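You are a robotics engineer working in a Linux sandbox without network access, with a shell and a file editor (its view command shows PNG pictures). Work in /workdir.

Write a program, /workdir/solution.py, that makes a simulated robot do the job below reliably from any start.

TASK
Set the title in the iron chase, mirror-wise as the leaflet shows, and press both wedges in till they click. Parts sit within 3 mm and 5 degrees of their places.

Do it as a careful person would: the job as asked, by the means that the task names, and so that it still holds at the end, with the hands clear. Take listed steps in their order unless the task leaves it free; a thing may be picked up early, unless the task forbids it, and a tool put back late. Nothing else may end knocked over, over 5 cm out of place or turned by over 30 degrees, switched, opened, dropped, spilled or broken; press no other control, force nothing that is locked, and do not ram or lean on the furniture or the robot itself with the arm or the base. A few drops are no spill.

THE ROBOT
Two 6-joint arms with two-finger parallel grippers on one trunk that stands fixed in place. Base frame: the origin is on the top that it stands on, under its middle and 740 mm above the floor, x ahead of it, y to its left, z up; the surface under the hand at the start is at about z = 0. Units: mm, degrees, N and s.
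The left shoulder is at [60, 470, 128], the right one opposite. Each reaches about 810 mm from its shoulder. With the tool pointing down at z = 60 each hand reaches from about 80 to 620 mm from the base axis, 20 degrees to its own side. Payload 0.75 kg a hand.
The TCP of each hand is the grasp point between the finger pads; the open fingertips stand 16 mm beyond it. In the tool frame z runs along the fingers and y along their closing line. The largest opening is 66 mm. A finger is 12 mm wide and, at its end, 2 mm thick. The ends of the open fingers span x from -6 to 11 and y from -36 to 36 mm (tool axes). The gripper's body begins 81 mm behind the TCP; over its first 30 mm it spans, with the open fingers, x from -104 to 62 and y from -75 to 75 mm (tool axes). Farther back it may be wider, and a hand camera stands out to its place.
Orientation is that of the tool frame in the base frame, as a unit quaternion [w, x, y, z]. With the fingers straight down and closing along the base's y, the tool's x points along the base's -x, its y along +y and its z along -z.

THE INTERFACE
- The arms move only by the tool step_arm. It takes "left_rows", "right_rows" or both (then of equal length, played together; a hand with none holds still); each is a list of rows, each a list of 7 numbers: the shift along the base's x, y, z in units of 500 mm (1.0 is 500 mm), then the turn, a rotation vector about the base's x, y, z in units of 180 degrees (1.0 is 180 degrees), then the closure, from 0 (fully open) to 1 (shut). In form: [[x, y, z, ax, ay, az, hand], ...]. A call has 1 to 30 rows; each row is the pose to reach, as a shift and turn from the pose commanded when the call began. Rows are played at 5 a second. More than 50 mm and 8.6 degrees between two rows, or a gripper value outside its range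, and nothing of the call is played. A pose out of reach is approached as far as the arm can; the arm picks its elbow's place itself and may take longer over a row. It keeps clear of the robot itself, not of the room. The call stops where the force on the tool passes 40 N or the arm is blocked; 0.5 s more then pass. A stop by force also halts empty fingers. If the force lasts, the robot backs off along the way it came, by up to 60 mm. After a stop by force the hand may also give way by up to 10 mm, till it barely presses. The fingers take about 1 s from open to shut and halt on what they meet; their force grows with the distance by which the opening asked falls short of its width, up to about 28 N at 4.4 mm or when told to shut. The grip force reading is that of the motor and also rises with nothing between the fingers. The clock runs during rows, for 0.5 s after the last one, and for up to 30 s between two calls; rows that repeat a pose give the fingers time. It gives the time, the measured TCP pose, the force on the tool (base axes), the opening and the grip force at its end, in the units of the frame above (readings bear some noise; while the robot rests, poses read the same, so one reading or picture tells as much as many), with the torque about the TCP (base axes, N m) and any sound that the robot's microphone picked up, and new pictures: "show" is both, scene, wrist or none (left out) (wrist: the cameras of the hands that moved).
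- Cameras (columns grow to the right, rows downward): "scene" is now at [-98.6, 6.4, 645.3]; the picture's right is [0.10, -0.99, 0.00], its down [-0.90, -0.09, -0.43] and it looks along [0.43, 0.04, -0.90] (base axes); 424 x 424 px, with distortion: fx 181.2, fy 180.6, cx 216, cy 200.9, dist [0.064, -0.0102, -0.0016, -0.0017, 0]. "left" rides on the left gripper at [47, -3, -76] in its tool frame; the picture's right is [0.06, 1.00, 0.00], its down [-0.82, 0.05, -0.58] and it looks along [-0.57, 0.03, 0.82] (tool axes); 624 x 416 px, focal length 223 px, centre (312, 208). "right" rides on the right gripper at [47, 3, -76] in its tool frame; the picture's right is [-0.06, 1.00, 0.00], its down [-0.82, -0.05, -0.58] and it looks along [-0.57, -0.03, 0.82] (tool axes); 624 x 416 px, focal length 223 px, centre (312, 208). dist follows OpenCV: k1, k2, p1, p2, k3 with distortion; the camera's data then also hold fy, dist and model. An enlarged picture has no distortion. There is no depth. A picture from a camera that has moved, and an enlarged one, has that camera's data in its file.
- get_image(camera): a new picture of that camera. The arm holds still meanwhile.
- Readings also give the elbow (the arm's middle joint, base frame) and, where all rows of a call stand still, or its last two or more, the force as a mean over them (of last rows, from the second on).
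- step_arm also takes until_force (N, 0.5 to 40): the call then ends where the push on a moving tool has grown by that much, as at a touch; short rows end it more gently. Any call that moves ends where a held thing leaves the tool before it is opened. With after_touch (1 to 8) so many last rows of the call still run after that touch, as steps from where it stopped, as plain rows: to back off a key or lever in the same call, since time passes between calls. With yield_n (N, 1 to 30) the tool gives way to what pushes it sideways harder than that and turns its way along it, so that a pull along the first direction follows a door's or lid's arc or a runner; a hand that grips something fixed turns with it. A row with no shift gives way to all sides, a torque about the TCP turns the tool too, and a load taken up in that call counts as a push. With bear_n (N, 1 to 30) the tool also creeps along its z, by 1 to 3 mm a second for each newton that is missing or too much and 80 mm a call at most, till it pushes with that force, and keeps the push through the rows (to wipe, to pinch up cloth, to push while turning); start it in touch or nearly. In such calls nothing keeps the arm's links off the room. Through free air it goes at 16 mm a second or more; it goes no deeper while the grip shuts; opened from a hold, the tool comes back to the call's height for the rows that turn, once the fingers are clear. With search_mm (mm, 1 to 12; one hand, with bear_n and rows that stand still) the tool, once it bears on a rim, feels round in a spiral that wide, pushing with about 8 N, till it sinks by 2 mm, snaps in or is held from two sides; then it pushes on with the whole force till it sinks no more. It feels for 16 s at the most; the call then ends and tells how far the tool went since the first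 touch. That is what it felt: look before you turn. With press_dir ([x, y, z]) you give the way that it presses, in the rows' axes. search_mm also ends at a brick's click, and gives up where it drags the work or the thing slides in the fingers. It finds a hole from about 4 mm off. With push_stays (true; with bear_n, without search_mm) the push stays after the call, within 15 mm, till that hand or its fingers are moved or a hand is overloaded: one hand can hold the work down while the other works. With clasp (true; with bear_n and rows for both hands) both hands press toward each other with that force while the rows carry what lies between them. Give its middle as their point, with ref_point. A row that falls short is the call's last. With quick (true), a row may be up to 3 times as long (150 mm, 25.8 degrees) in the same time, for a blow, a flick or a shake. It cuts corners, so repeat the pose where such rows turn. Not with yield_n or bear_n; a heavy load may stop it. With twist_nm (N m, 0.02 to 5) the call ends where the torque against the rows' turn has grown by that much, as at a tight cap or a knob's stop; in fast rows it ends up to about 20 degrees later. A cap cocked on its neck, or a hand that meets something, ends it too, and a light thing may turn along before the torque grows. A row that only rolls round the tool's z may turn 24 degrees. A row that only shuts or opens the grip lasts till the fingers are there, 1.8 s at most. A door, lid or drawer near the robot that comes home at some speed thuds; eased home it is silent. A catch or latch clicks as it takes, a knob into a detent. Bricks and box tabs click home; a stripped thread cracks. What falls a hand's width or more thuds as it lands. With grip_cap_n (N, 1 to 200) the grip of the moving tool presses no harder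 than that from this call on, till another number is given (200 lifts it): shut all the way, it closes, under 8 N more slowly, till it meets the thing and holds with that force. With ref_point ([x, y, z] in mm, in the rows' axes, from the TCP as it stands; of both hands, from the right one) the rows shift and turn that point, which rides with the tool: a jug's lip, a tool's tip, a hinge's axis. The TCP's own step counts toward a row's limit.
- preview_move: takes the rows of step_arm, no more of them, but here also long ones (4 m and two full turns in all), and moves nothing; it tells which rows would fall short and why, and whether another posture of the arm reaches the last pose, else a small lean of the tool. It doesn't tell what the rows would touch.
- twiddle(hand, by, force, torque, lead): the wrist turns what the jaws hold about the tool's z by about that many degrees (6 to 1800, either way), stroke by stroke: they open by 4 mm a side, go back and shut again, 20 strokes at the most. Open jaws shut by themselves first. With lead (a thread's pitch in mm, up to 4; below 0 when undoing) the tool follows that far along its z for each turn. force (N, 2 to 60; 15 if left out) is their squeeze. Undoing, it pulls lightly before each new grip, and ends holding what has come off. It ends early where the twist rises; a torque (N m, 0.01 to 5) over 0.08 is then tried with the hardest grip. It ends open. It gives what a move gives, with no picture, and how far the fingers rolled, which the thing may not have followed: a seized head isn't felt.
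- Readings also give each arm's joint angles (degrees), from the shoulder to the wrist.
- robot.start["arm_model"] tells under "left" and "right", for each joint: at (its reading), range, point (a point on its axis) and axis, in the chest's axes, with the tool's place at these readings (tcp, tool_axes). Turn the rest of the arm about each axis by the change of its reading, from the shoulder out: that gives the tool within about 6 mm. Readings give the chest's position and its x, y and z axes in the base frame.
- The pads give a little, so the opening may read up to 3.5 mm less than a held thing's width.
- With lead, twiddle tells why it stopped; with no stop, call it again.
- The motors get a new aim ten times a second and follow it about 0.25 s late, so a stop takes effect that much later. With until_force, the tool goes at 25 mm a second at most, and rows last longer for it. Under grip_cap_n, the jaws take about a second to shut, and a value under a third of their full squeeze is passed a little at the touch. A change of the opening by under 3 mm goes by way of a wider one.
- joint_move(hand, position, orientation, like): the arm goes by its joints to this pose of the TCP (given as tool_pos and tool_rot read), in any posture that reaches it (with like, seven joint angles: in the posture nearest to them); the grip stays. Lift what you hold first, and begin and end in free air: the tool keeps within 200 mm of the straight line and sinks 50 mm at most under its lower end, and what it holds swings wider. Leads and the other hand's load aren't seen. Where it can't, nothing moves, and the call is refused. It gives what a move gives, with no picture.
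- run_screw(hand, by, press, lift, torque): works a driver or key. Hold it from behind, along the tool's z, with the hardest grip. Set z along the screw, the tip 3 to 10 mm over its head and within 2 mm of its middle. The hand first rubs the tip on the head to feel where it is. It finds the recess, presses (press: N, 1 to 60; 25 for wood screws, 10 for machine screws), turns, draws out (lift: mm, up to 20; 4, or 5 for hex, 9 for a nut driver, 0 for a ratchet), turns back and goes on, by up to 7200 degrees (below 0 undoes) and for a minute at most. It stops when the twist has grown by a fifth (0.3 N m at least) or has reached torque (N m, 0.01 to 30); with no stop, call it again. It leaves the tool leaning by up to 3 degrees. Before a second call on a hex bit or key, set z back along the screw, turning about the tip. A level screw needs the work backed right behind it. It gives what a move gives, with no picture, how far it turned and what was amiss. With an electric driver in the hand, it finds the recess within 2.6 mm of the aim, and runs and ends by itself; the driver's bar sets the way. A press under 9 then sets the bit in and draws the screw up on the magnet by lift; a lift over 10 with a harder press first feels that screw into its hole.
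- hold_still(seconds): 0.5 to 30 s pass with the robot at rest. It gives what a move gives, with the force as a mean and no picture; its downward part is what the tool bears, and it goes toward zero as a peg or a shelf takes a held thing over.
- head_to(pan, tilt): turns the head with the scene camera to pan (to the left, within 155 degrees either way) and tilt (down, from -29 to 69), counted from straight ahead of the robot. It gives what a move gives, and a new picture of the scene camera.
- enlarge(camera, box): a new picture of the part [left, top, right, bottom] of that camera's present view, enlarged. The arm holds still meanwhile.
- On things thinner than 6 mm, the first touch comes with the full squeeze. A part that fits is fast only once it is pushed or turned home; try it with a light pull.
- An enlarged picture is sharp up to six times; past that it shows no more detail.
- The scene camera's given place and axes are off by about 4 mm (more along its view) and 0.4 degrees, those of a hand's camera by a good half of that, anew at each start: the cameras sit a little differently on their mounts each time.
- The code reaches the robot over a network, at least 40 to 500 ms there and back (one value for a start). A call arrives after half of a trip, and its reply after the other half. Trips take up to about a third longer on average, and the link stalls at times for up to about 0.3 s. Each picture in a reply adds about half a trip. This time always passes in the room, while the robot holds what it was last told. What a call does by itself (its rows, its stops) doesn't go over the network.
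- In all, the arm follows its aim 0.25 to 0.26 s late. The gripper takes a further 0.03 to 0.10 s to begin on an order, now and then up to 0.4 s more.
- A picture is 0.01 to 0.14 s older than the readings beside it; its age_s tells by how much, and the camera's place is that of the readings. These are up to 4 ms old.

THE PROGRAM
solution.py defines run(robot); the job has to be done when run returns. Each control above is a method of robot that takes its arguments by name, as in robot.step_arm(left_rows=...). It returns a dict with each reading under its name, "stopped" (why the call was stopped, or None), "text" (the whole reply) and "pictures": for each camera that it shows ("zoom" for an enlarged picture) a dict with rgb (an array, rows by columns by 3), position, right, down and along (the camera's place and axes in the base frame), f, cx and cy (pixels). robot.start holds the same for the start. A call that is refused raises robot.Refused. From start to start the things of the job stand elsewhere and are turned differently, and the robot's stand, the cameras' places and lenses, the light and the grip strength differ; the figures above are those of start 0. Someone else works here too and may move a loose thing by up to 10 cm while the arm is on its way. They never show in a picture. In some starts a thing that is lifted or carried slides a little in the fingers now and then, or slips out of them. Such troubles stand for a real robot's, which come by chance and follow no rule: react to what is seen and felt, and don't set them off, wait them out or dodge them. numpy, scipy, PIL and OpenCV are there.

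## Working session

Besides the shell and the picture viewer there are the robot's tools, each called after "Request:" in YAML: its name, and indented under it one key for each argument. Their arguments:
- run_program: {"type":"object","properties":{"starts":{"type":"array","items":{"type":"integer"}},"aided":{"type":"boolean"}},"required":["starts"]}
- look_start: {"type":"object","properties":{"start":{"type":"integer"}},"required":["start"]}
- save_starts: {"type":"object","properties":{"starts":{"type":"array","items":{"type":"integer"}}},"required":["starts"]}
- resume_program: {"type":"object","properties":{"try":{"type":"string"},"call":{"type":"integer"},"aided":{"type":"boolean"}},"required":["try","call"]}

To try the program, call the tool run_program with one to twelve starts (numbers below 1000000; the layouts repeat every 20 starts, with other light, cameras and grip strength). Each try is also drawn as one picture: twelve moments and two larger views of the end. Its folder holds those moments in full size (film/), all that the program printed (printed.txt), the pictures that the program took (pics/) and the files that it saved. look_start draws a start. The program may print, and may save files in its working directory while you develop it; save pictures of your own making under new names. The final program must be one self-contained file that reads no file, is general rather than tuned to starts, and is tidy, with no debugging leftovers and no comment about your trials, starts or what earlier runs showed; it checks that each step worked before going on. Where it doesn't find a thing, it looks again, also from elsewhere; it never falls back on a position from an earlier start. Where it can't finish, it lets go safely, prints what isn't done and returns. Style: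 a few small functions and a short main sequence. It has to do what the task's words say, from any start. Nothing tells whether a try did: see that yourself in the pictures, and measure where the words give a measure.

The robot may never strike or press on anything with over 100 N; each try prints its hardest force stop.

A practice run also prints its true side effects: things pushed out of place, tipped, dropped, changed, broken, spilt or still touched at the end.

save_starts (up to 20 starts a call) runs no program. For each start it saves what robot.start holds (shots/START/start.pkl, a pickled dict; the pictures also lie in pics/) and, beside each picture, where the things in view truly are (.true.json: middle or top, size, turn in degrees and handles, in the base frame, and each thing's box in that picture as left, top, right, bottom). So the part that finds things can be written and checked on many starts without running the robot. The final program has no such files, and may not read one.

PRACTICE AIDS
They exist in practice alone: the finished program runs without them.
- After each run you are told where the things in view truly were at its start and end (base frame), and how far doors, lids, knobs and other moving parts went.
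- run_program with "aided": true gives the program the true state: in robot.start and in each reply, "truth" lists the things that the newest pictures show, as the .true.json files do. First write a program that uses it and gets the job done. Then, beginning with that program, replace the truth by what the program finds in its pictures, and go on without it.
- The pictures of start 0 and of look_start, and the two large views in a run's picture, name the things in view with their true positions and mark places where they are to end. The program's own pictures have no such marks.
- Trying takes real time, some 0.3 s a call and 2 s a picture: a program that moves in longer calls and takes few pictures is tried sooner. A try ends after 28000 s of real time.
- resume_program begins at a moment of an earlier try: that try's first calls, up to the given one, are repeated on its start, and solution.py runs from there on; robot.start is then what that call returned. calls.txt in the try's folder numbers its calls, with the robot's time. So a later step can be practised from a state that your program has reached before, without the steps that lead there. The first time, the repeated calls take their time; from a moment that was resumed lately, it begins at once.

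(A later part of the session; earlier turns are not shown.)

Request:
run_program:
  starts: [209,29,49,69,89,62,63,76,79,61]
  aided: true

```text
start 209: the program ran to its end; ended at 794 s after 628 calls; force stops 0; side effects: none; picture: runs/034_start209/film.png
truly, at the start (base frame, mm): iron chase middle [263.0, 34.0, 9.0], turned 161.0 degrees; letter m type middle [449.0, -307.0, 12.0], turned -68.0 degrees; letter u type middle [380.0, 173.0, 12.0], turned 174.0 degrees; letter b type middle [319.0, -121.0, 12.0], turned 22.0 degrees; letter l type middle [160.0, 197.0, 12.0], turned 15.0 degrees; letter a type middle [381.0, 248.0, 12.0], turned -171.0 degrees; rosette type middle [364.0, -183.0, 12.0], turned 57.0 degrees; wooden spacer middle [288.0, 227.0, 10.0], turned 108.0 degrees; wooden spacer middle [76.0, -14.0, 10.0], turned -85.0 degrees; red wedge middle [223.0, -91.0, 11.0], turned 48.0 degrees; orange wedge middle [131.0, 321.0, 11.0], turned -137.0 degrees; title leaflet middle [482.0, -29.0, 147.0], turned -90.0 degrees; green handle middle [375.0, -325.0, 45.0], turned -90.0 degrees; red handle middle [305.0, -325.0, 45.0], turned -90.0 degrees; blue handle middle [235.0, -325.0, 45.0], turned -90.0 degrees; white handle middle [335.0, -390.0, 45.0], turned -90.0 degrees
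truly, at the end (base frame, mm): iron chase middle [263.0, 34.0, 9.0], turned 161.0 degrees; letter m type middle [309.0, -7.0, 20.0], turned 161.0 degrees; letter u type middle [284.0, 2.0, 20.0], turned 161.0 degrees; letter b type middle [261.0, 10.0, 20.0], turned 161.0 degrees; letter l type middle [240.0, 17.0, 20.0], turned 161.0 degrees; letter a type middle [216.0, 25.0, 20.0], turned 161.0 degrees; rosette type middle [281.0, 58.0, 20.0], turned 71.0 degrees; wooden spacer middle [246.0, 70.0, 18.0], turned 161.0 degrees; wooden spacer middle [316.0, 46.0, 18.0], turned 161.0 degrees; red wedge middle [195.0, 33.0, 19.0], turned 161.0 degrees; orange wedge middle [212.0, 82.0, 19.0], turned 161.0 degrees; yellow handle middle [235.0, -390.0, 45.0], turned -90.0 degrees; white handle middle [335.0, -390.0, 45.0], turned -90.0 degrees; blue handle middle [235.0, -325.0, 45.0], turned -90.0 degrees; red handle middle [305.0, -325.0, 45.0], turned -90.0 degrees; ferrule middle [225.0, -460.0, 7.0], turned -90.0 degrees
Looking again: the letter M is not where it was
Looking again: the spacer is not where it was
The title is set, and both wedges have clicked.
VERDICT ok, worst 1.6 mm

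start 29: the program ran to its end; ended at 749 s after 548 calls; force stops 0; side effects: none; picture: runs/034_start29/film.png
truly, at the start (base frame, mm): iron chase middle [263.0, 34.0, 9.0], turned 161.0 degrees; letter m type middle [449.0, -307.0, 12.0], turned -68.0 degrees; letter u type middle [380.0, 173.0, 12.0], turned 174.0 degrees; letter b type middle [319.0, -121.0, 12.0], turned 22.0 degrees; letter l type middle [160.0, 197.0, 12.0], turned 15.0 degrees; letter a type middle [381.0, 248.0, 12.0], turned -171.0 degrees; rosette type middle [364.0, -183.0, 12.0], turned 57.0 degrees; wooden spacer middle [288.0, 227.0, 10.0], turned 108.0 degrees; wooden spacer middle [76.0, -14.0, 10.0], turned -85.0 degrees; red wedge middle [223.0, -91.0, 11.0], turned 48.0 degrees; orange wedge middle [131.0, 321.0, 11.0], turned -137.0 degrees; title leaflet middle [482.0, -29.0, 147.0], turned -90.0 degrees; green handle middle [375.0, -325.0, 45.0], turned -90.0 degrees; red handle middle [305.0, -325.0, 45.0], turned -90.0 degrees; blue handle middle [235.0, -325.0, 45.0], turned -90.0 degrees; white handle middle [335.0, -390.0, 45.0], turned -90.0 degrees
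truly, at the end (base frame, mm): iron chase middle [263.0, 34.0, 9.0], turned 161.0 degrees; letter m type middle [309.0, -7.0, 20.0], turned 161.0 degrees; letter u type middle [284.0, 2.0, 20.0], turned 161.0 degrees; letter b type middle [261.0, 9.0, 20.0], turned 161.0 degrees; letter l type middle [240.0, 17.0, 20.0], turned 161.0 degrees; letter a type middle [217.0, 24.0, 20.0], turned 161.0 degrees; rosette type middle [281.0, 58.0, 20.0], turned 161.0 degrees; wooden spacer middle [246.0, 71.0, 18.0], turned 161.0 degrees; wooden spacer middle [316.0, 46.0, 18.0], turned -19.0 degrees; red wedge middle [195.0, 33.0, 19.0], turned 161.0 degrees; orange wedge middle [212.0, 82.0, 19.0], turned -19.0 degrees; yellow handle middle [235.0, -390.0, 45.0], turned -90.0 degrees; white handle middle [335.0, -390.0, 45.0], turned -90.0 degrees; red handle middle [305.0, -325.0, 45.0], turned -90.0 degrees; blue handle middle [235.0, -325.0, 45.0], turned -90.0 degrees; ferrule middle [225.0, -460.0, 7.0], turned -90.0 degrees
The title is set, and both wedges have clicked.
VERDICT ok, worst 1.8 mm

start 49: the program ran to its end; ended at 603 s after 584 calls; force stops 0; side effects: none; picture: runs/034_start49/film.png
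truly, at the start (base frame, mm): iron chase middle [263.0, 34.0, 9.0], turned 161.0 degrees; letter m type middle [449.0, -307.0, 12.0], turned -68.0 degrees; letter u type middle [380.0, 173.0, 12.0], turned 174.0 degrees; letter b type middle [319.0, -121.0, 12.0], turned 22.0 degrees; letter l type middle [160.0, 197.0, 12.0], turned 15.0 degrees; letter a type middle [381.0, 248.0, 12.0], turned -171.0 degrees; rosette type middle [364.0, -183.0, 12.0], turned 57.0 degrees; wooden spacer middle [288.0, 227.0, 10.0], turned 108.0 degrees; wooden spacer middle [76.0, -14.0, 10.0], turned -85.0 degrees; red wedge middle [223.0, -91.0, 11.0], turned 48.0 degrees; orange wedge middle [131.0, 321.0, 11.0], turned -137.0 degrees; title leaflet middle [482.0, -29.0, 147.0], turned -90.0 degrees; red handle middle [305.0, -325.0, 45.0], turned -90.0 degrees; blue handle middle [235.0, -325.0, 45.0], turned -90.0 degrees; green handle middle [375.0, -325.0, 45.0], turned -90.0 degrees; yellow handle middle [235.0, -390.0, 45.0], turned -90.0 degrees
truly, at the end (base frame, mm): iron chase middle [263.0, 34.0, 9.0], turned 161.0 degrees; letter m type middle [309.0, -7.0, 20.0], turned 161.0 degrees; letter u type middle [284.0, 2.0, 20.0], turned 161.0 degrees; letter b type middle [261.0, 9.0, 20.0], turned 161.0 degrees; letter l type middle [240.0, 17.0, 20.0], turned 161.0 degrees; letter a type middle [217.0, 26.0, 20.0], turned 161.0 degrees; rosette type middle [281.0, 58.0, 20.0], turned 71.0 degrees; wooden spacer middle [246.0, 71.0, 18.0], turned 161.0 degrees; wooden spacer middle [316.0, 46.0, 18.0], turned -19.0 degrees; red wedge middle [195.0, 33.0, 19.0], turned 161.0 degrees; orange wedge middle [212.0, 82.0, 19.0], turned -20.0 degrees; yellow handle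 middle [235.0, -390.0, 45.0], turned -90.0 degrees; white handle middle [335.0, -390.0, 45.0], turned -90.0 degrees; red handle middle [305.0, -325.0, 45.0], turned -90.0 degrees; blue handle middle [235.0, -325.0, 45.0], turned -90.0 degrees; ferrule middle [225.0, -460.0, 7.0], turned -90.0 degrees
Looking again: the rosette is not where it was
The title is set, and both wedges have clicked.
VERDICT ok, worst 1.8 mm

start 69: the program ran to its end; ended at 272 s after 156 calls; force stops 0; side effects: none; picture: runs/034_start69/film.png
truly, at the start (base frame, mm): iron chase middle [263.0, 35.0, 9.0], turned 161.0 degrees; letter m type middle [449.0, -306.0, 12.0], turned -68.0 degrees; letter u type middle [380.0, 173.0, 12.0], turned 174.0 degrees; letter b type middle [319.0, -121.0, 12.0], turned 22.0 degrees; letter l type middle [160.0, 197.0, 12.0], turned 15.0 degrees; letter a type middle [381.0, 248.0, 12.0], turned -171.0 degrees; rosette type middle [364.0, -183.0, 12.0], turned 57.0 degrees; wooden spacer middle [288.0, 227.0, 10.0], turned 108.0 degrees; wooden spacer middle [76.0, -14.0, 10.0], turned -85.0 degrees; red wedge middle [223.0, -91.0, 11.0], turned 48.0 degrees; orange wedge middle [131.0, 321.0, 11.0], turned -137.0 degrees; title leaflet middle [482.0, -29.0, 147.0], turned -90.0 degrees; green handle middle [375.0, -325.0, 45.0], turned -90.0 degrees; red handle middle [305.0, -325.0, 45.0], turned -90.0 degrees; blue handle middle [235.0, -325.0, 45.0], turned -90.0 degrees; white handle middle [335.0, -390.0, 45.0], turned -90.0 degrees
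truly, at the end (base frame, mm): iron chase middle [263.0, 35.0, 9.0], turned 161.0 degrees; letter m type middle [511.0, -285.0, 12.0], turned -62.0 degrees; letter u type middle [380.0, 173.0, 12.0], turned 174.0 degrees; letter b type middle [319.0, -121.0, 12.0], turned 22.0 degrees; letter l type middle [160.0, 197.0, 12.0], turned 15.0 degrees; letter a type middle [381.0, 248.0, 12.0], turned -171.0 degrees; rosette type middle [364.0, -183.0, 12.0], turned 57.0 degrees; wooden spacer middle [288.0, 227.0, 10.0], turned 108.0 degrees; wooden spacer middle [76.0, -14.0, 10.0], turned -85.0 degrees; red wedge middle [223.0, -91.0, 11.0], turned 48.0 degrees; orange wedge middle [131.0, 321.0, 11.0], turned -137.0 degrees; yellow handle middle [235.0, -390.0, 45.0], turned -90.0 degrees; white handle middle [335.0, -390.0, 45.0], turned -90.0 degrees; red handle middle [305.0, -325.0, 45.0], turned -90.0 degrees; blue handle middle [235.0, -325.0, 45.0], turned -90.0 degrees; ferrule middle [225.0, -460.0, 7.0], turned -90.0 degrees
Looking again: the letter M is not where it was
Looking again: no way to bring the letter M to its place
Looking again: no way to bring the letter M to its place
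Looking again: no way to bring the letter M to its place
Looking again: no way to bring the letter M to its place
Looking again: no way to bring the letter M to its place
Looking again: no way to bring the letter M to its place
Looking again: no way to bring the letter M to its place
Looking again: no way to bring the letter M to its place
Looking again: no way to bring the letter M to its place
Looking again: no way to bring the letter M to its place
Looking again: no way to bring the letter M to its place
Not done: letter M, letter U, letter B, letter L, letter A, red wedge, spacer, rosette, spacer, orange wedge
VERDICT ['letter M', 'letter U', 'letter B', 'letter L', 'letter A', 'red wedge', 'spacer', 'rosette', 'spacer', 'orange wedge']

start 89: the program ran to its end; ended at 200 s after 178 calls; force stops 0; side effects: none; picture: runs/034_start89/film.png
truly, at the start (base frame, mm): iron chase middle [263.0, 34.0, 9.0], turned 161.0 degrees; letter m type middle [449.0, -307.0, 12.0], turned -68.0 degrees; letter u type middle [380.0, 173.0, 12.0], turned 174.0 degrees; letter b type middle [319.0, -121.0, 12.0], turned 22.0 degrees; letter l type middle [160.0, 197.0, 12.0], turned 15.0 degrees; letter a type middle [381.0, 248.0, 12.0], turned -171.0 degrees; rosette type middle [364.0, -183.0, 12.0], turned 57.0 degrees; wooden spacer middle [288.0, 227.0, 10.0], turned 108.0 degrees; wooden spacer middle [76.0, -14.0, 10.0], turned -85.0 degrees; red wedge middle [223.0, -91.0, 11.0], turned 48.0 degrees; orange wedge middle [131.0, 321.0, 11.0], turned -137.0 degrees; title leaflet middle [482.0, -29.0, 147.0], turned -90.0 degrees; red handle middle [305.0, -325.0, 45.0], turned -90.0 degrees; blue handle middle [235.0, -325.0, 45.0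], turned -90.0 degrees; green handle middle [375.0, -325.0, 45.0], turned -90.0 degrees; yellow handle middle [235.0, -390.0, 45.0], turned -90.0 degrees
truly, at the end (base frame, mm): iron chase middle [263.0, 34.0, 9.0], turned 161.0 degrees; letter m type middle [501.0, -330.0, 12.0], turned -65.0 degrees; letter u type middle [380.0, 173.0, 12.0], turned 174.0 degrees; letter b type middle [319.0, -121.0, 12.0], turned 22.0 degrees; letter l type middle [160.0, 197.0, 12.0], turned 15.0 degrees; letter a type middle [381.0, 248.0, 12.0], turned -171.0 degrees; rosette type middle [364.0, -183.0, 12.0], turned 57.0 degrees; wooden spacer middle [288.0, 227.0, 10.0], turned 108.0 degrees; wooden spacer middle [76.0, -14.0, 10.0], turned -85.0 degrees; red wedge middle [223.0, -91.0, 11.0], turned 48.0 degrees; orange wedge middle [131.0, 321.0, 11.0], turned -137.0 degrees; yellow handle middle [235.0, -390.0, 45.0], turned -90.0 degrees; white handle middle [335.0, -390.0, 45.0], turned -90.0 degrees; blue handle middle [235.0, -325.0, 45.0], turned -90.0 degrees; red handle middle [305.0, -325.0, 45.0], turned -90.0 degrees; ferrule middle [225.0, -460.0, 7.0], turned -90.0 degrees
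Looking again: the letter M is not where it was
Looking again: the letter M is not seen
Looking again: the letter M is not seen
Looking again: the letter M is not seen
Looking again: the letter M is not seen
Looking again: the letter M is not seen
Looking again: the letter M is not seen
Looking again: the letter M is not seen
Looking again: the letter M is not seen
Looking again: the letter M is not seen
Looking again: the letter M is not seen
Looking again: the letter M is not seen
Not done: letter M, letter U, letter B, letter L, letter A, red wedge, spacer, rosette, spacer, orange wedge
VERDICT ['letter M', 'letter U', 'letter B', 'letter L', 'letter A', 'red wedge', 'spacer', 'rosette', 'spacer', 'orange wedge']

start 62: the program ran to its end; ended at 435 s after 426 calls; force stops 0; side effects: none; picture: runs/034_start62/film.png
truly, at the start (base frame, mm): iron chase middle [232.0, 26.0, 9.0], turned -145.0 degrees; letter m type middle [151.0, -213.0, 12.0], turned -4.0 degrees; letter u type middle [218.0, 200.0, 12.0], turned 114.0 degrees; letter b type middle [380.0, 132.0, 12.0], turned -20.0 degrees; letter l type middle [286.0, 169.0, 12.0], turned 37.0 degrees; letter a type middle [380.0, -8.0, 12.0], turned 104.0 degrees; rosette type middle [300.0, -202.0, 12.0], turned -41.0 degrees; wooden spacer middle [247.0, 337.0, 10.0], turned -44.0 degrees; wooden spacer middle [278.0, -131.0, 10.0], turned -51.0 degrees; red wedge middle [337.0, -102.0, 11.0], turned -59.0 degrees; orange wedge middle [308.0, 269.0, 11.0], turned 102.0 degrees; title leaflet middle [482.0, 0.0, 147.0], turned -90.0 degrees; green handle middle [375.0, -325.0, 45.0], turned -90.0 degrees; red handle middle [305.0, -325.0, 45.0], turned -90.0 degrees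; blue handle middle [235.0, -325.0, 45.0], turned -90.0 degrees; white handle middle [335.0, -390.0, 45.0], turned -90.0 degrees
truly, at the end (base frame, mm): iron chase middle [232.0, 26.0, 9.0], turned -145.0 degrees; letter m type middle [292.0, 40.0, 20.0], turned -145.0 degrees; letter u type middle [270.0, 24.0, 20.0], turned -145.0 degrees; letter b type middle [251.0, 10.0, 20.0], turned -145.0 degrees; letter l type middle [233.0, -3.0, 20.0], turned -145.0 degrees; letter a type middle [213.0, -16.0, 20.0], turned -145.0 degrees; rosette type middle [223.0, 55.0, 20.0], turned -55.0 degrees; wooden spacer middle [254.0, 76.0, 18.0], turned 35.0 degrees; wooden spacer middle [193.0, 34.0, 18.0], turned -145.0 degrees; red wedge middle [194.0, -30.0, 19.0], turned -145.0 degrees; orange wedge middle [164.0, 13.0, 19.0], turned -145.0 degrees; yellow handle middle [235.0, -390.0, 45.0], turned -90.0 degrees; white handle middle [335.0, -390.0, 45.0], turned -90.0 degrees; red handle middle [305.0, -325.0, 45.0], turned -90.0 degrees; blue handle middle [235.0, -325.0, 45.0], turned -90.0 degrees; ferrule middle [225.0, -460.0, 7.0], turned -90.0 degrees
The title is set, and both wedges have clicked.
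VERDICT ok, worst 2.1 mm

start 63: the program ran to its end; ended at 1208 s after 811 calls; force stops 8, the hardest at 51 N; side effects: none; picture: runs/034_start63/film.png
truly, at the start (base frame, mm): iron chase middle [311.0, 13.0, 9.0], turned 96.0 degrees; letter m type middle [132.0, -142.0, 12.0], turned 107.0 degrees; letter u type middle [266.0, 266.0, 12.0], turned 156.0 degrees; letter b type middle [130.0, -278.0, 12.0], turned -94.0 degrees; letter l type middle [46.0, 209.0, 12.0], turned -103.0 degrees; letter a type middle [174.0, -38.0, 12.0], turned -105.0 degrees; rosette type middle [375.0, -278.0, 12.0], turned 61.0 degrees; wooden spacer middle [246.0, 202.0, 10.0], turned -134.0 degrees; wooden spacer middle [212.0, -144.0, 10.0], turned -43.0 degrees; red wedge middle [78.0, -213.0, 11.0], turned 147.0 degrees; orange wedge middle [223.0, 98.0, 11.0], turned -179.0 degrees; title leaflet middle [488.0, 26.0, 147.0], turned -90.0 degrees; green handle middle [375.0, -325.0, 45.0], turned -90.0 degrees; red handle middle [305.0, -325.0, 45.0], turned -90.0 degrees; blue handle middle [235.0, -325.0, 45.0], turned -90.0 degrees; white handle middle [335.0, -390.0, 45.0], turned -90.0 degrees
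truly, at the end (base frame, mm): iron chase middle [311.0, 13.0, 9.0], turned 96.0 degrees; letter m type middle [294.0, -47.0, 20.0], turned 96.0 degrees; letter u type middle [291.0, -20.0, 20.0], turned 96.0 degrees; letter b type middle [288.0, 4.0, 20.0], turned 96.0 degrees; letter l type middle [286.0, 26.0, 20.0], turned 96.0 degrees; letter a type middle [283.0, 50.0, 20.0], turned 96.0 degrees; rosette type middle [375.0, -278.0, 12.0], turned 61.0 degrees; wooden spacer middle [246.0, 202.0, 10.0], turned -134.0 degrees; wooden spacer middle [212.0, -144.0, 10.0], turned -43.0 degrees; red wedge middle [280.0, 73.0, 19.0], turned -84.0 degrees; orange wedge middle [223.0, 98.0, 11.0], turned -179.0 degrees; yellow handle middle [235.0, -390.0, 45.0], turned -90.0 degrees; white handle middle [335.0, -390.0, 45.0], turned -90.0 degrees; red handle middle [305.0, -325.0, 45.0], turned -90.0 degrees; blue handle middle [235.0, -325.0, 45.0], turned -90.0 degrees; ferrule middle [225.0, -460.0, 7.0], turned -90.0 degrees
Looking again: the red wedge is not where it was
Looking again: the left arm was stopped
Looking again: the left arm was stopped
Looking again: the left arm was stopped
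Looking again: the left arm was stopped
Looking again: the left arm was stopped
Looking again: the left arm was stopped
Looking again: the left arm was stopped
Looking again: the left arm was stopped
Looking again: the red wedge does not click
Looking again: the red wedge does not click
Looking again: the red wedge does not click
Not done: red wedge, spacer, rosette, spacer, orange wedge
VERDICT ['spacer', 'rosette', 'spacer', 'orange wedge']

start 76: the program ran to its end; ended at 562 s after 545 calls; force stops 0; side effects: none; picture: runs/034_start76/film.png
truly, at the start (base frame, mm): iron chase middle [247.0, -13.0, 9.0], turned 75.0 degrees; letter m type middle [62.0, -90.0, 12.0], turned 90.0 degrees; letter u type middle [121.0, 341.0, 12.0], turned -178.0 degrees; letter b type middle [86.0, 46.0, 12.0], turned -92.0 degrees; letter l type middle [155.0, 221.0, 12.0], turned 133.0 degrees; letter a type middle [267.0, 368.0, 12.0], turned 132.0 degrees; rosette type middle [15.0, -180.0, 12.0], turned 112.0 degrees; wooden spacer middle [300.0, 226.0, 10.0], turned 27.0 degrees; wooden spacer middle [209.0, -217.0, 10.0], turned -143.0 degrees; red wedge middle [259.0, -159.0, 11.0], turned 74.0 degrees; orange wedge middle [221.0, 244.0, 11.0], turned 67.0 degrees; title leaflet middle [425.0, 43.0, 147.0], turned -90.0 degrees; red handle middle [255.0, -275.0, 45.0], turned -90.0 degrees; green handle middle [325.0, -275.0, 45.0], turned -90.0 degrees; blue handle middle [185.0, -275.0, 45.0], turned -90.0 degrees; white handle middle [285.0, -340.0, 45.0], turned -90.0 degrees
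truly, at the end (base frame, mm): iron chase middle [247.0, -13.0, 9.0], turned 75.0 degrees; letter m type middle [209.0, -62.0, 20.0], turned 75.0 degrees; letter u type middle [216.0, -36.0, 20.0], turned 75.0 degrees; letter b type middle [222.0, -12.0, 20.0], turned 75.0 degrees; letter l type middle [228.0, 9.0, 20.0], turned 75.0 degrees; letter a type middle [235.0, 33.0, 20.0], turned 75.0 degrees; rosette type middle [271.0, -29.0, 20.0], turned 165.0 degrees; wooden spacer middle [262.0, -64.0, 18.0], turned 75.0 degrees; wooden spacer middle [282.0, 7.0, 18.0], turned -105.0 degrees; red wedge middle [241.0, 55.0, 19.0], turned 75.0 degrees; orange wedge middle [291.0, 41.0, 19.0], turned -105.0 degrees; tool leaflet middle [431.0, -520.0, 147.0], turned -90.0 degrees; white handle middle [285.0, -340.0, 45.0], turned -90.0 degrees; iron tool stand middle [260.0, -520.0, 17.0], turned -90.0 degrees; yellow handle middle [185.0, -340.0, 45.0], turned -90.0 degrees; ferrule middle [175.0, -465.0, 7.0], turned -90.0 degrees
Looking again: the letter U is not where it was
Looking again: the left arm can't go there
The title is set, and both wedges have clicked.
VERDICT ok, worst 1.6 mm

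start 79: the program ran to its end; ended at 944 s after 876 calls; force stops 1, the hardest at 46 N; side effects: none; picture: runs/034_start79/film.png
truly, at the start (base frame, mm): iron chase middle [333.0, 90.0, 9.0], turned -89.0 degrees; letter m type middle [197.0, 100.0, 12.0], turned -127.0 degrees; letter u type middle [92.0, 261.0, 12.0], turned -6.0 degrees; letter b type middle [307.0, -93.0, 12.0], turned 56.0 degrees; letter l type middle [239.0, 224.0, 12.0], turned 156.0 degrees; letter a type middle [143.0, 206.0, 12.0], turned 171.0 degrees; rosette type middle [475.0, -180.0, 12.0], turned 95.0 degrees; wooden spacer middle [312.0, 386.0, 10.0], turned -162.0 degrees; wooden spacer middle [153.0, -66.0, 10.0], turned -145.0 degrees; red wedge middle [354.0, -148.0, 11.0], turned -122.0 degrees; orange wedge middle [312.0, 245.0, 11.0], turned -100.0 degrees; title leaflet middle [482.0, 100.0, 147.0], turned -90.0 degrees; green handle middle [375.0, -225.0, 45.0], turned -90.0 degrees; red handle middle [305.0, -225.0, 45.0], turned -90.0 degrees; blue handle middle [235.0, -225.0, 45.0], turned -90.0 degrees; white handle middle [335.0, -290.0, 45.0], turned -90.0 degrees
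truly, at the end (base frame, mm): iron chase middle [333.0, 89.0, 9.0], turned -89.0 degrees; letter m type middle [357.0, 147.0, 20.0], turned -89.0 degrees; letter u type middle [357.0, 120.0, 20.0], turned -89.0 degrees; letter b type middle [357.0, 96.0, 20.0], turned -89.0 degrees; letter l type middle [357.0, 74.0, 20.0], turned -89.0 degrees; letter a type middle [358.0, 49.0, 20.0], turned -89.0 degrees; rosette type middle [475.0, -180.0, 12.0], turned 95.0 degrees; wooden spacer middle [312.0, 386.0, 10.0], turned -162.0 degrees; wooden spacer middle [153.0, -66.0, 10.0], turned -145.0 degrees; red wedge middle [358.0, 26.0, 19.0], turned -89.0 degrees; orange wedge middle [312.0, 245.0, 11.0], turned -100.0 degrees; iron tool stand middle [310.0, -470.0, 17.0], turned -90.0 degrees; ferrule middle [225.0, -470.0, 7.0], turned -90.0 degrees; ferrule middle [225.0, -415.0, 7.0], turned -90.0 degrees; tool leaflet middle [481.0, -470.0, 147.0], turned -90.0 degrees; ferrule middle [225.0, -525.0, 7.0], turned -90.0 degrees
Looking again: the red wedge does not click
Looking again: the red wedge does not click
Looking again: the red wedge does not click
Looking again: the red wedge does not click
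Looking again: the red wedge does not click
Looking again: the red wedge does not click
Looking again: the left arm was stopped
Looking again: the red wedge does not click
Looking again: the red wedge does not click
Looking again: the red wedge does not click
Looking again: the red wedge does not click
Looking again: the red wedge does not click
Not done: red wedge, spacer, rosette, spacer, orange wedge
VERDICT ['spacer', 'rosette', 'spacer', 'orange wedge']

start 61: the program ran to its end; ended at 537 s after 508 calls; force stops 0; side effects: none; picture: runs/034_start61/film.png
truly, at the start (base frame, mm): iron chase middle [218.0, -41.0, 9.0], turned 1.0 degrees; letter m type middle [397.0, -263.0, 12.0], turned 84.0 degrees; letter u type middle [114.0, 239.0, 12.0], turned 91.0 degrees; letter b type middle [414.0, -208.0, 12.0], turned -17.0 degrees; letter l type middle [290.0, 320.0, 12.0], turned -150.0 degrees; letter a type middle [131.0, 151.0, 12.0], turned -157.0 degrees; rosette type middle [259.0, -180.0, 12.0], turned -176.0 degrees; wooden spacer middle [317.0, 72.0, 10.0], turned 86.0 degrees; wooden spacer middle [55.0, -231.0, 10.0], turned -82.0 degrees; red wedge middle [325.0, -166.0, 11.0], turned -162.0 degrees; orange wedge middle [250.0, 177.0, 11.0], turned 132.0 degrees; title leaflet middle [445.0, 70.0, 147.0], turned -91.0 degrees; green handle middle [375.0, -325.0, 45.0], turned -90.0 degrees; red handle middle [305.0, -325.0, 45.0], turned -90.0 degrees; blue handle middle [235.0, -325.0, 45.0], turned -90.0 degrees; white handle middle [335.0, -390.0, 45.0], turned -90.0 degrees
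truly, at the end (base frame, mm): iron chase middle [218.0, -41.0, 9.0], turned 1.0 degrees; letter m type middle [160.0, -17.0, 20.0], turned 0.0 degrees; letter u type middle [187.0, -18.0, 20.0], turned 1.0 degrees; letter b type middle [211.0, -18.0, 20.0], turned 1.0 degrees; letter l type middle [234.0, -17.0, 20.0], turned 1.0 degrees; letter a type middle [259.0, -17.0, 20.0], turned 0.0 degrees; rosette type middle [209.0, -70.0, 20.0], turned -179.0 degrees; wooden spacer middle [246.0, -69.0, 18.0], turned 1.0 degrees; wooden spacer middle [172.0, -70.0, 18.0], turned -179.0 degrees; red wedge middle [281.0, -17.0, 19.0], turned -179.0 degrees; orange wedge middle [282.0, -69.0, 19.0], turned 1.0 degrees; yellow handle middle [235.0, -390.0, 45.0], turned -90.0 degrees; white handle middle [335.0, -390.0, 45.0], turned -90.0 degrees; blue handle middle [235.0, -325.0, 45.0], turned -90.0 degrees; red handle middle [305.0, -325.0, 45.0], turned -90.0 degrees; ferrule middle [225.0, -460.0, 7.0], turned -90.0 degrees
The title is set, and both wedges have clicked.
VERDICT ok, worst 1.9 mm
```

```bash
cd /workdir; for s in 63 79; do echo == $s; grep -v -E "preview|  fit" runs/034_start$s/log.txt | awk '/red wedge/{f=1} f' | cut -c1-200 | head -48; done; grep -h "enlarge keys" runs/034_start63/log.txt
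```

```text
== 63
 316.9 CHOOSE call 137 cpu 1.2 ('red wedge', 'right', 0, -12, 'margin', 8, array([  76.1, -216.3]), 'direct')
 326.5   move left n 19 to [270. 440. 240.] miss [-0.7 -0.6  3.9 -0.2 -0.7 -0.4]  trim [0.26, 0.25] w 38.1
 337.1   move right n 28 to [  77.8 -217.5   75.6] miss [ 2.  -0.7 -3.  -0.7 -0.1 -0.5]  trim [-0.16, 0.3] w 43.1
 337.1 PRINT Looking again: the red wedge is not where it was
 349.5   move right n 28 to [ 270. -440.  240.] miss [-1.3  2.4 -0.8  0.3  0.3  0.6]  trim [-0.17, 0.19] w 43.1
 383.6   move right n 41 to [ 163.1 -105.3   61. ] miss [ 1.1 -0.2  0.6  0.4 -0.  -0.3]  trim [0.01, 0.04] w 66.1
 389.8   move right n 15 to [ 163.1 -181.7   61. ] miss [-1.  -0.1  1.8 -0.1 -0.3  0.4]  trim [0.18, 0.06] w 66.1
 395.9   move right n 15 to [  90.4 -205.3   61. ] miss [ 0.7 -0.2 -0.3  0.1  0.1 -0.1]  trim [0.18, 0.03] w 66.1
 402.1   move right n 15 to [  45.5 -143.5   61. ] miss [ 2.3 -0.2 -1.2 -0.3  0.2  0.1]  trim [0.06, 0.04] w 66.1
 408.3   move right n 15 to [ 90.4 -81.7  61. ] miss [-1.5  0.5 -0.6 -0.3 -0.1  0.2]  trim [-0.08, 0.18] w 66.1
 408.3 FALLEN 1 red wedge views 5 score 0.85 [ 112.4 -145.2   10.7] top [-0.  0.  1.] true [([112.0, -140.0, 11.0], 0)] cpu 26
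 408.3 CHOOSE call 164 cpu 1.6 ('red wedge', 'right', 180, -12, 'margin', 8, array([ 110.5, -143.5]), 'direct')
 443.4   move right n 9 to [ 108.8 -142.4   75.6] miss [ 0.4 -1.1  0.7  0.5  0.1 -0.4]  trim [0.16, -0.04] w 42.9
 446.5   move right n 3 to [ 108.1 -141.1   52.7] miss [ 0.2 -1.6 -1.4 -0.5 -0.2 -0.3]  trim [0.09, -0.07] w 42.9
 448.8   move right n 3 to [ 108.1 -141.1   30.7] miss [-0.  -0.2 -0.6 -0.3 -0.1 -0. ]  trim [0.01, -0.02] w 42.9
 454.0   move right n 5 to [ 108.2 -141.    75.7] miss [-1.6  0.9  1.1  0.2  0.4  0.1]  trim [0.05, 0.03] w 28.7
 454.0 PICK call 173 cpu 1.0 ('held', array([-1.5, -0.2, -0.2,  0. ,  0.5,  0. ]), 'err', array([-0. , -0.6,  0.5,  1.7, -0.9,  2.3]))
 463.5   move right n 25 to [288.4 -38.4  83.1] miss [ 0.1  2.4  1.1  0.1 -0.2 -0.2]  trim [-0.05, 0.36] w 28.7
 463.5 SEE_CHASE call 176 cpu 0.5 est [-44.6  25.4  63.7] yaw -179.3 true [-45.6  24.9  63. ] yaw -179.0
 468.8   move right n 12 to [276.9  73.7  71.2] miss [ 2.4 -1.4  1.4 -0.2 -0.1  0.1]  trim [-0.06, 0.58] w 28.7
 470.6   move right n 1 to [276.9  73.7  71.2] miss [-0.3 -1.8 -2.9 -0.2  0.4 -0.2]  trim [-0.06, 0.42] w 28.7
 473.0   move right n 3 to [276.9  73.7  53.2] miss [ 0.3 -2.  -1.4 -0.2  0.   0. ]  trim [-0.01, 0.25] w 28.7
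 473.0 SEE_CHASE call 180 cpu 0.2 est [69.9 25.2 31.5] yaw 179.8 true [68.1 26.  31. ] yaw -180.0
 475.8   move right n 2 to [277.9  65.9  53.2] miss [-3.9  1.2 -2.2 -0.   0.1  0.4] touch trim [-0.01, 0.25] w 28.7
 477.6   move right n 1 to [277.9  65.9  53.2] miss [-3.1  1.1 -1.5 -0.1 -0.1  0.4]  trim [-0.03, 0.21] w 28.7
 479.5   move right n 1 to [277.9  65.9  53.2] miss [-2.8  1.5 -0.2  0.1 -0.1  0.1]  trim [-0.03, 0.2] w 28.7
 481.2   move right n 1 to [277.9  65.9  53.2] miss [-1.8  1.3  0.4  0.2  0.1  0.3]  trim [-0.03, 0.21] w 28.7
 483.1   move right n 1 to [277.9  65.9  53.2] miss [-0.3  0.1  0.5  0.1 -0.2 -0.2]  trim [-0.03, 0.21] w 28.7
 485.7   move right n 5 to [277.9  65.9  35.2] miss [ 0.   1.   4.1  0.7 -0.2 -0.1] touch trim [-0.03, 0.21] w 28.7
 485.7 SEE_CHASE call 187 cpu 0.2 est [64.7 24.  19.5] yaw 179.9 true [62.9 24.6 19. ] yaw -180.0
 491.0   move right n 4 to [277.3  66.2  72.7] miss [ 0.1 -0.2 -1.3 -0.1 -0.1 -0. ]  trim [-0.04, 0.15] w 38.0
 491.0 INSERT call 189 cpu 2.0 ('true [-0.9  0.6  0. ]', 'err', array([ 0. , -0.5,  0.8,  0.8,  0.2,  1.9]))
 500.0   move right n 23 to [ 270. -440.  240.] miss [-0.8  0.7  0.7  0.2 -0.7  0.1]  trim [0.36, -0.03] w 38.0
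 507.6   move left n 18 to [277.8  67.2  82.4] miss [ 0.4  1.5 -2.9  0.3  0.1  0.4]  trim [0.13, 0.03] w 43.4
 507.6 SEE_CHASE call 194 cpu 0.3 
 511.0   move left n 3 to [277.6  66.6  55.9] miss [ 0.4  0.2 -2.   0.4  0.2 -0.1]  trim [0.01, 0.11] w 43.4
 511.0 SEE_CHASE call 196 cpu 0.3 
 516.2   move left n 4 to [277.6  66.7  37.9] miss [ 0.2  1.1  9.2  0.  -0.1 -0.1] touch trim [0.01, 0.11] w 0.0
 518.0   move left n 1 to [277.6  66.7  53.9] miss [-0.5  0.5  0.  -0.   0.1  0.3]  trim [0.04, 0.06] w 0.0
 520.9   move left n 6 to [277.6  66.7  31.9] miss [-0.2  1.5 15.2 -0.3 -0.3  0.2] touch trim [0.04, 0.06] w 0.0
 522.8   move left n 1 to [277.6  66.7  53.9] miss [-0.1  0.4 -1.2  0.1 -0.  -0.1]  trim [0.02, 0.02] w 0.0
 525.9   move left n 7 to [277.6  66.7  25.9] miss [-0.1  0.4 21.3 -0.5 -0.3 -0. ] touch trim [0.02, 0.02] w 0.0
 527.7   move left n 1 to [277.6  66.7  53.9] miss [-0.6  0.5 -1.1 -0.1 -0.  -0. ]  trim [0.05, -0.08] w 0.0
 531.2 REPLY step_arm stopped in row 10 (left hand): the force on the tool passed its limit at 46 N (the readings are from after the stop); the commanded pose is now the measured one {'stopped in row 
 532.3 PRINT Looking again: the left arm was stopped
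 536.1   move left n 3 to [278.7  68.2  75. ] miss [ 0.5  0.2  0.1  0.2 -0.2  0. ]  trim [0.02, -0.03] w 8.0
 542.2   move left n 18 to [270. 440. 240.] miss [-1.2  0.3  2.1 -0.1 -0.7 -0.1]  trim [0.52, -0.1] w 8.0
 567.0   move left n 18 to [276.7  66.   82.5] miss [ 0.  -0.2 -3.8  0.3  0.2  0.1]  trim [0.14, -0.04] w 43.1
== 79
 242.8 CHOOSE call 148 cpu 1.2 ('red wedge', 'right', 0, 0, 'margin', 8, array([ 348.4, -145.5]), 'direct')
 249.8   move left n 19 to [270. 440. 240.] miss [-1.4 -0.   4.1 -0.3 -0.7 -0.5]  trim [0.3, 0.15] w 38.4
 259.2   move right n 29 to [ 349.8 -143.4   74.5] miss [-0.3  1.2 -3.9 -0.6  0.5  0.1]  trim [0.0, 0.09] w 42.6
 261.2   move right n 4 to [ 350.6 -143.9   51.3] miss [-1.8  0.7 -2.2 -0.2  0.1  0.1]  trim [-0.06, 0.04] w 42.6
 262.5   move right n 2 to [ 350.6 -143.9   29.3] miss [-1.4  0.8 -0.2  0.1 -0.2  0.2]  trim [-0.02, -0.04] w 42.6
 263.8   move right n 1 to [ 350.9 -144.1   29.2] miss [-1.4  0.7  0.3 -0.5  0.1  0.2]  trim [-0.05, 0.04] w 42.6
 264.9   move right n 1 to [ 350.9 -144.1   29.2] miss [-0.1  0.9  0.8  0.  -0.3  0.1]  trim [-0.02, 0.03] w 42.6
 268.4   move right n 5 to [ 350.9 -144.1   74.2] miss [0.2 0.8 1.3 0.1 0.  0. ]  trim [-0.02, 0.12] w 28.8
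 268.4 PICK call 161 cpu 1.4 ('held', array([-0.1,  0.1,  2.2, -0.1,  1.1,  0.1]), 'err', array([ 0.3, -0.3,  0.5,  2.7, -0.6,  6.1]))
 271.4   move right n 8 to [349.4  26.4  84.6] miss [ 1.5 -0.6  0.9  0.3 -0.  -0.5]  trim [0.14, -0.07] w 28.8
 271.4 SEE_CHASE call 163 cpu 0.5 est [68.  24.3 65.9] yaw 177.9 true [69.4 22.8 66. ] yaw -2.0
 273.3   move right n 2 to [352.9  20.7  72.4] miss [-0.6  0.2 -2.7 -0.1 -0.  -0. ]  trim [0.11, -0.23] w 28.8
 274.8   move right n 3 to [352.9  20.7  54.4] miss [ 0.1  1.1  1.   0.1 -0.1  0.5]  trim [0.08, -0.11] w 28.8
 274.8 SEE_CHASE call 166 cpu 0.2 est [71.1 24.  34.5] yaw -179.6 true [71.4 22.8 35. ] yaw 1.0
 276.5   move right n 2 to [352.8  28.8  54.4] miss [ 3.7 -1.4  0.7 -0.1  0.  -0.3] touch trim [0.08, -0.11] w 28.8
 277.5   move right n 1 to [352.8  28.8  54.4] miss [ 3.2 -1.6 -0.5 -0.2  0.1 -0.3]  trim [-0.0, 0.03] w 28.8
 278.6   move right n 1 to [352.8  28.8  54.4] miss [ 1.5 -1.6 -2.2 -0.4 -0.  -0.1]  trim [-0.06, 0.04] w 28.8
 279.6   move right n 1 to [352.8  28.8  54.4] miss [ 1.4 -0.   1.4  0.4 -0.2 -0.1]  trim [0.01, 0.04] w 28.8
 280.7   move right n 1 to [352.8  28.8  54.4] miss [ 0.4 -1.3  0.8 -0.1  0.  -0.1]  trim [0.08, -0.06] w 28.8
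 282.6   move right n 5 to [352.8  28.8  36.4] miss [ 0.3 -0.2  3.8  0.  -0.2  0.1] touch trim [0.08, -0.06] w 28.8
 282.6 SEE_CHASE call 173 cpu 0.2 est [64.2 24.1 19.7] yaw -179.9 true [64.4 22.9 20. ] yaw 0.0
 285.9   move right n 4 to [353.3  28.1  71.4] miss [-0.8 -0.9 -2.2 -0.3  0.2  0.1]  trim [0.08, -0.19] w 37.7
 285.9 INSERT call 175 cpu 1.6 ('true [ 0.6 -0.1  0. ]', 'err', array([ 0.6, -0.4,  0.7,  1.4, -0.7,  6. ]))
 292.9   move right n 22 to [ 270. -440.  240.] miss [-2.1  1.1  5.5 -0.1 -1.   0.5]  trim [0.64, 0.08] w 37.7
 298.9   move left n 18 to [349.8 128.1  82.5] miss [ 0.2  1.3 -2.1  0.4  0.4  0.5]  trim [0.07, 0.22] w 43.3
 298.9 SEE_CHASE call 180 cpu 0.2 
 302.6   move left n 12 to [351.7  22.5  55.9] miss [ 0.6  0.2 -1.2  0.2  0.   0.4]  trim [-0.09, 0.33] w 43.3
 302.6 SEE_CHASE call 182 cpu 0.2 
 305.5   move left n 1 to [351.7  22.5  54. ] miss [-0.2  0.3 -2.   0.1 -0.  -0.1]  trim [-0.1, 0.26] w 0.0
 306.6   move left n 1 to [351.7  22.5  54. ] miss [ 0.6 -0.8  1.4 -0.  -0.1 -0. ]  trim [-0.13, 0.39] w 0.0
 308.5   move left n 5 to [351.7  22.5  38. ] miss [ 0.7 -1.2  8.5 -0.3 -0.4 -0.1] touch trim [-0.13, 0.39] w 0.0
 309.7   move left n 1 to [351.7  22.5  54. ] miss [ 0.4 -2.   2.5 -0.2 -0.1 -0. ]  trim [-0.18, 0.61] w 0.0
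 310.7   move left n 1 to [351.7  22.5  54. ] miss [-0.3 -0.8 -0.  -0.2 -0.1 -0. ]  trim [-0.17, 0.59] w 0.0
 312.9   move left n 6 to [351.7  22.5  32. ] miss [-0.3 -0.2 14.5 -0.5 -0.4 -0.1] touch trim [-0.17, 0.59] w 0.0
 313.9   move left n 1 to [351.7  22.5  54. ] miss [-1.1  0.8 -4.4  0.2  0.1 -0.1]  trim [-0.19, 0.39] w 0.0
 315.0   move left n 1 to [351.7  22.5  54. ] miss [-0.9 -0.  -0.2  0.2  0.1 -0. ]  trim [-0.22, 0.44] w 0.0
 317.3   move left n 7 to [351.7  22.5  26. ] miss [-0.2 -0.3 20.5 -0.3 -0.3 -0.1] touch trim [-0.22, 0.44] w 0.0
 318.4   move left n 1 to [351.7  22.5  54. ] miss [-0.7 -0.7  2.  -0.3 -0.1 -0. ]  trim [-0.13, 0.38] w 0.0
 319.4   move left n 1 to [351.7  22.5  54. ] miss [ 0.2 -0.4  2.4 -0.2 -0.4 -0. ]  trim [-0.04, 0.34] w 0.0
 320.5   move left n 1 to [351.7  22.5  54. ] miss [-0.3 -0.2  0.7 -0.  -0.1 -0. ]  trim [-0.02, 0.33] w 0.0
 323.2   move left n 9 to [351.7  22.5  20. ] miss [-0.5  0.4 26.5 -0.9 -0.7 -0.1] touch trim [-0.02, 0.33] w 0.0
 324.3   move left n 1 to [351.7  22.5  54. ] miss [-1.2  0.6 -0.5  0.1  0.1 -0. ]  trim [0.02, 0.23] w 0.0
 327.3   move left n 10 to [351.7  22.5  14. ] miss [-0.8  0.6 32.4 -0.7 -0.4 -0.1] touch trim [0.02, 0.23] w 0.0
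 329.0   move left n 3 to [351.7  22.5  76. ] miss [-0.5 -0.1 -1.9 -0.1 -0.   0. ]  trim [0.03, 0.07] w 0.0
 329.0 PRINT Looking again: the red wedge does not click
 335.0   move left n 20 to [270. 440. 240.] miss [-1.3 -1.5  3.8 -0.  -0.3 -0.3]  trim [0.29, 0.4] w 0.0
 358.3   move left n 18 to [348.1 128.5  82.5] miss [ 1.9  2.9 -4.8  0.4  0.   0.1]  trim [0.05, 0.1] w 43.3
 358.3 SEE_CHASE call 211 cpu 0.4 
  12.7 enlarge keys ['stopped', 'text', '5.29 times; it has an f, cx and cy of its own', 'truth', 'pictures']
```

```bash
cd /workdir; ls; cat build.sh; wc -l src/*.py; ls runs | tail -15
```

```text
__pycache__
build.sh
dev
final_033.py
pics
runs
shots
solution.py
src
src_023
src_027
src_029
src_030
src_033
src_034
start0
#!/bin/bash
cd /workdir
if [ "$1" = final ]; then cat src/p*.py > solution.py; else cat src/p*.py dev/hooks.py > solution.py; fi
python3 -m py_compile solution.py && wc -l solution.py
  148 src/p1_base.py
  254 src/p2_edges.py
  273 src/p3_find.py
  207 src/p4_arm.py
  278 src/p5_plan.py
  305 src/p6_job.py
 1465 total
033_start205
033_start206
033_start207
033_start208
033_start209
034_start209
034_start29
034_start49
034_start61
034_start62
034_start63
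034_start69
034_start76
034_start79
034_start89
```

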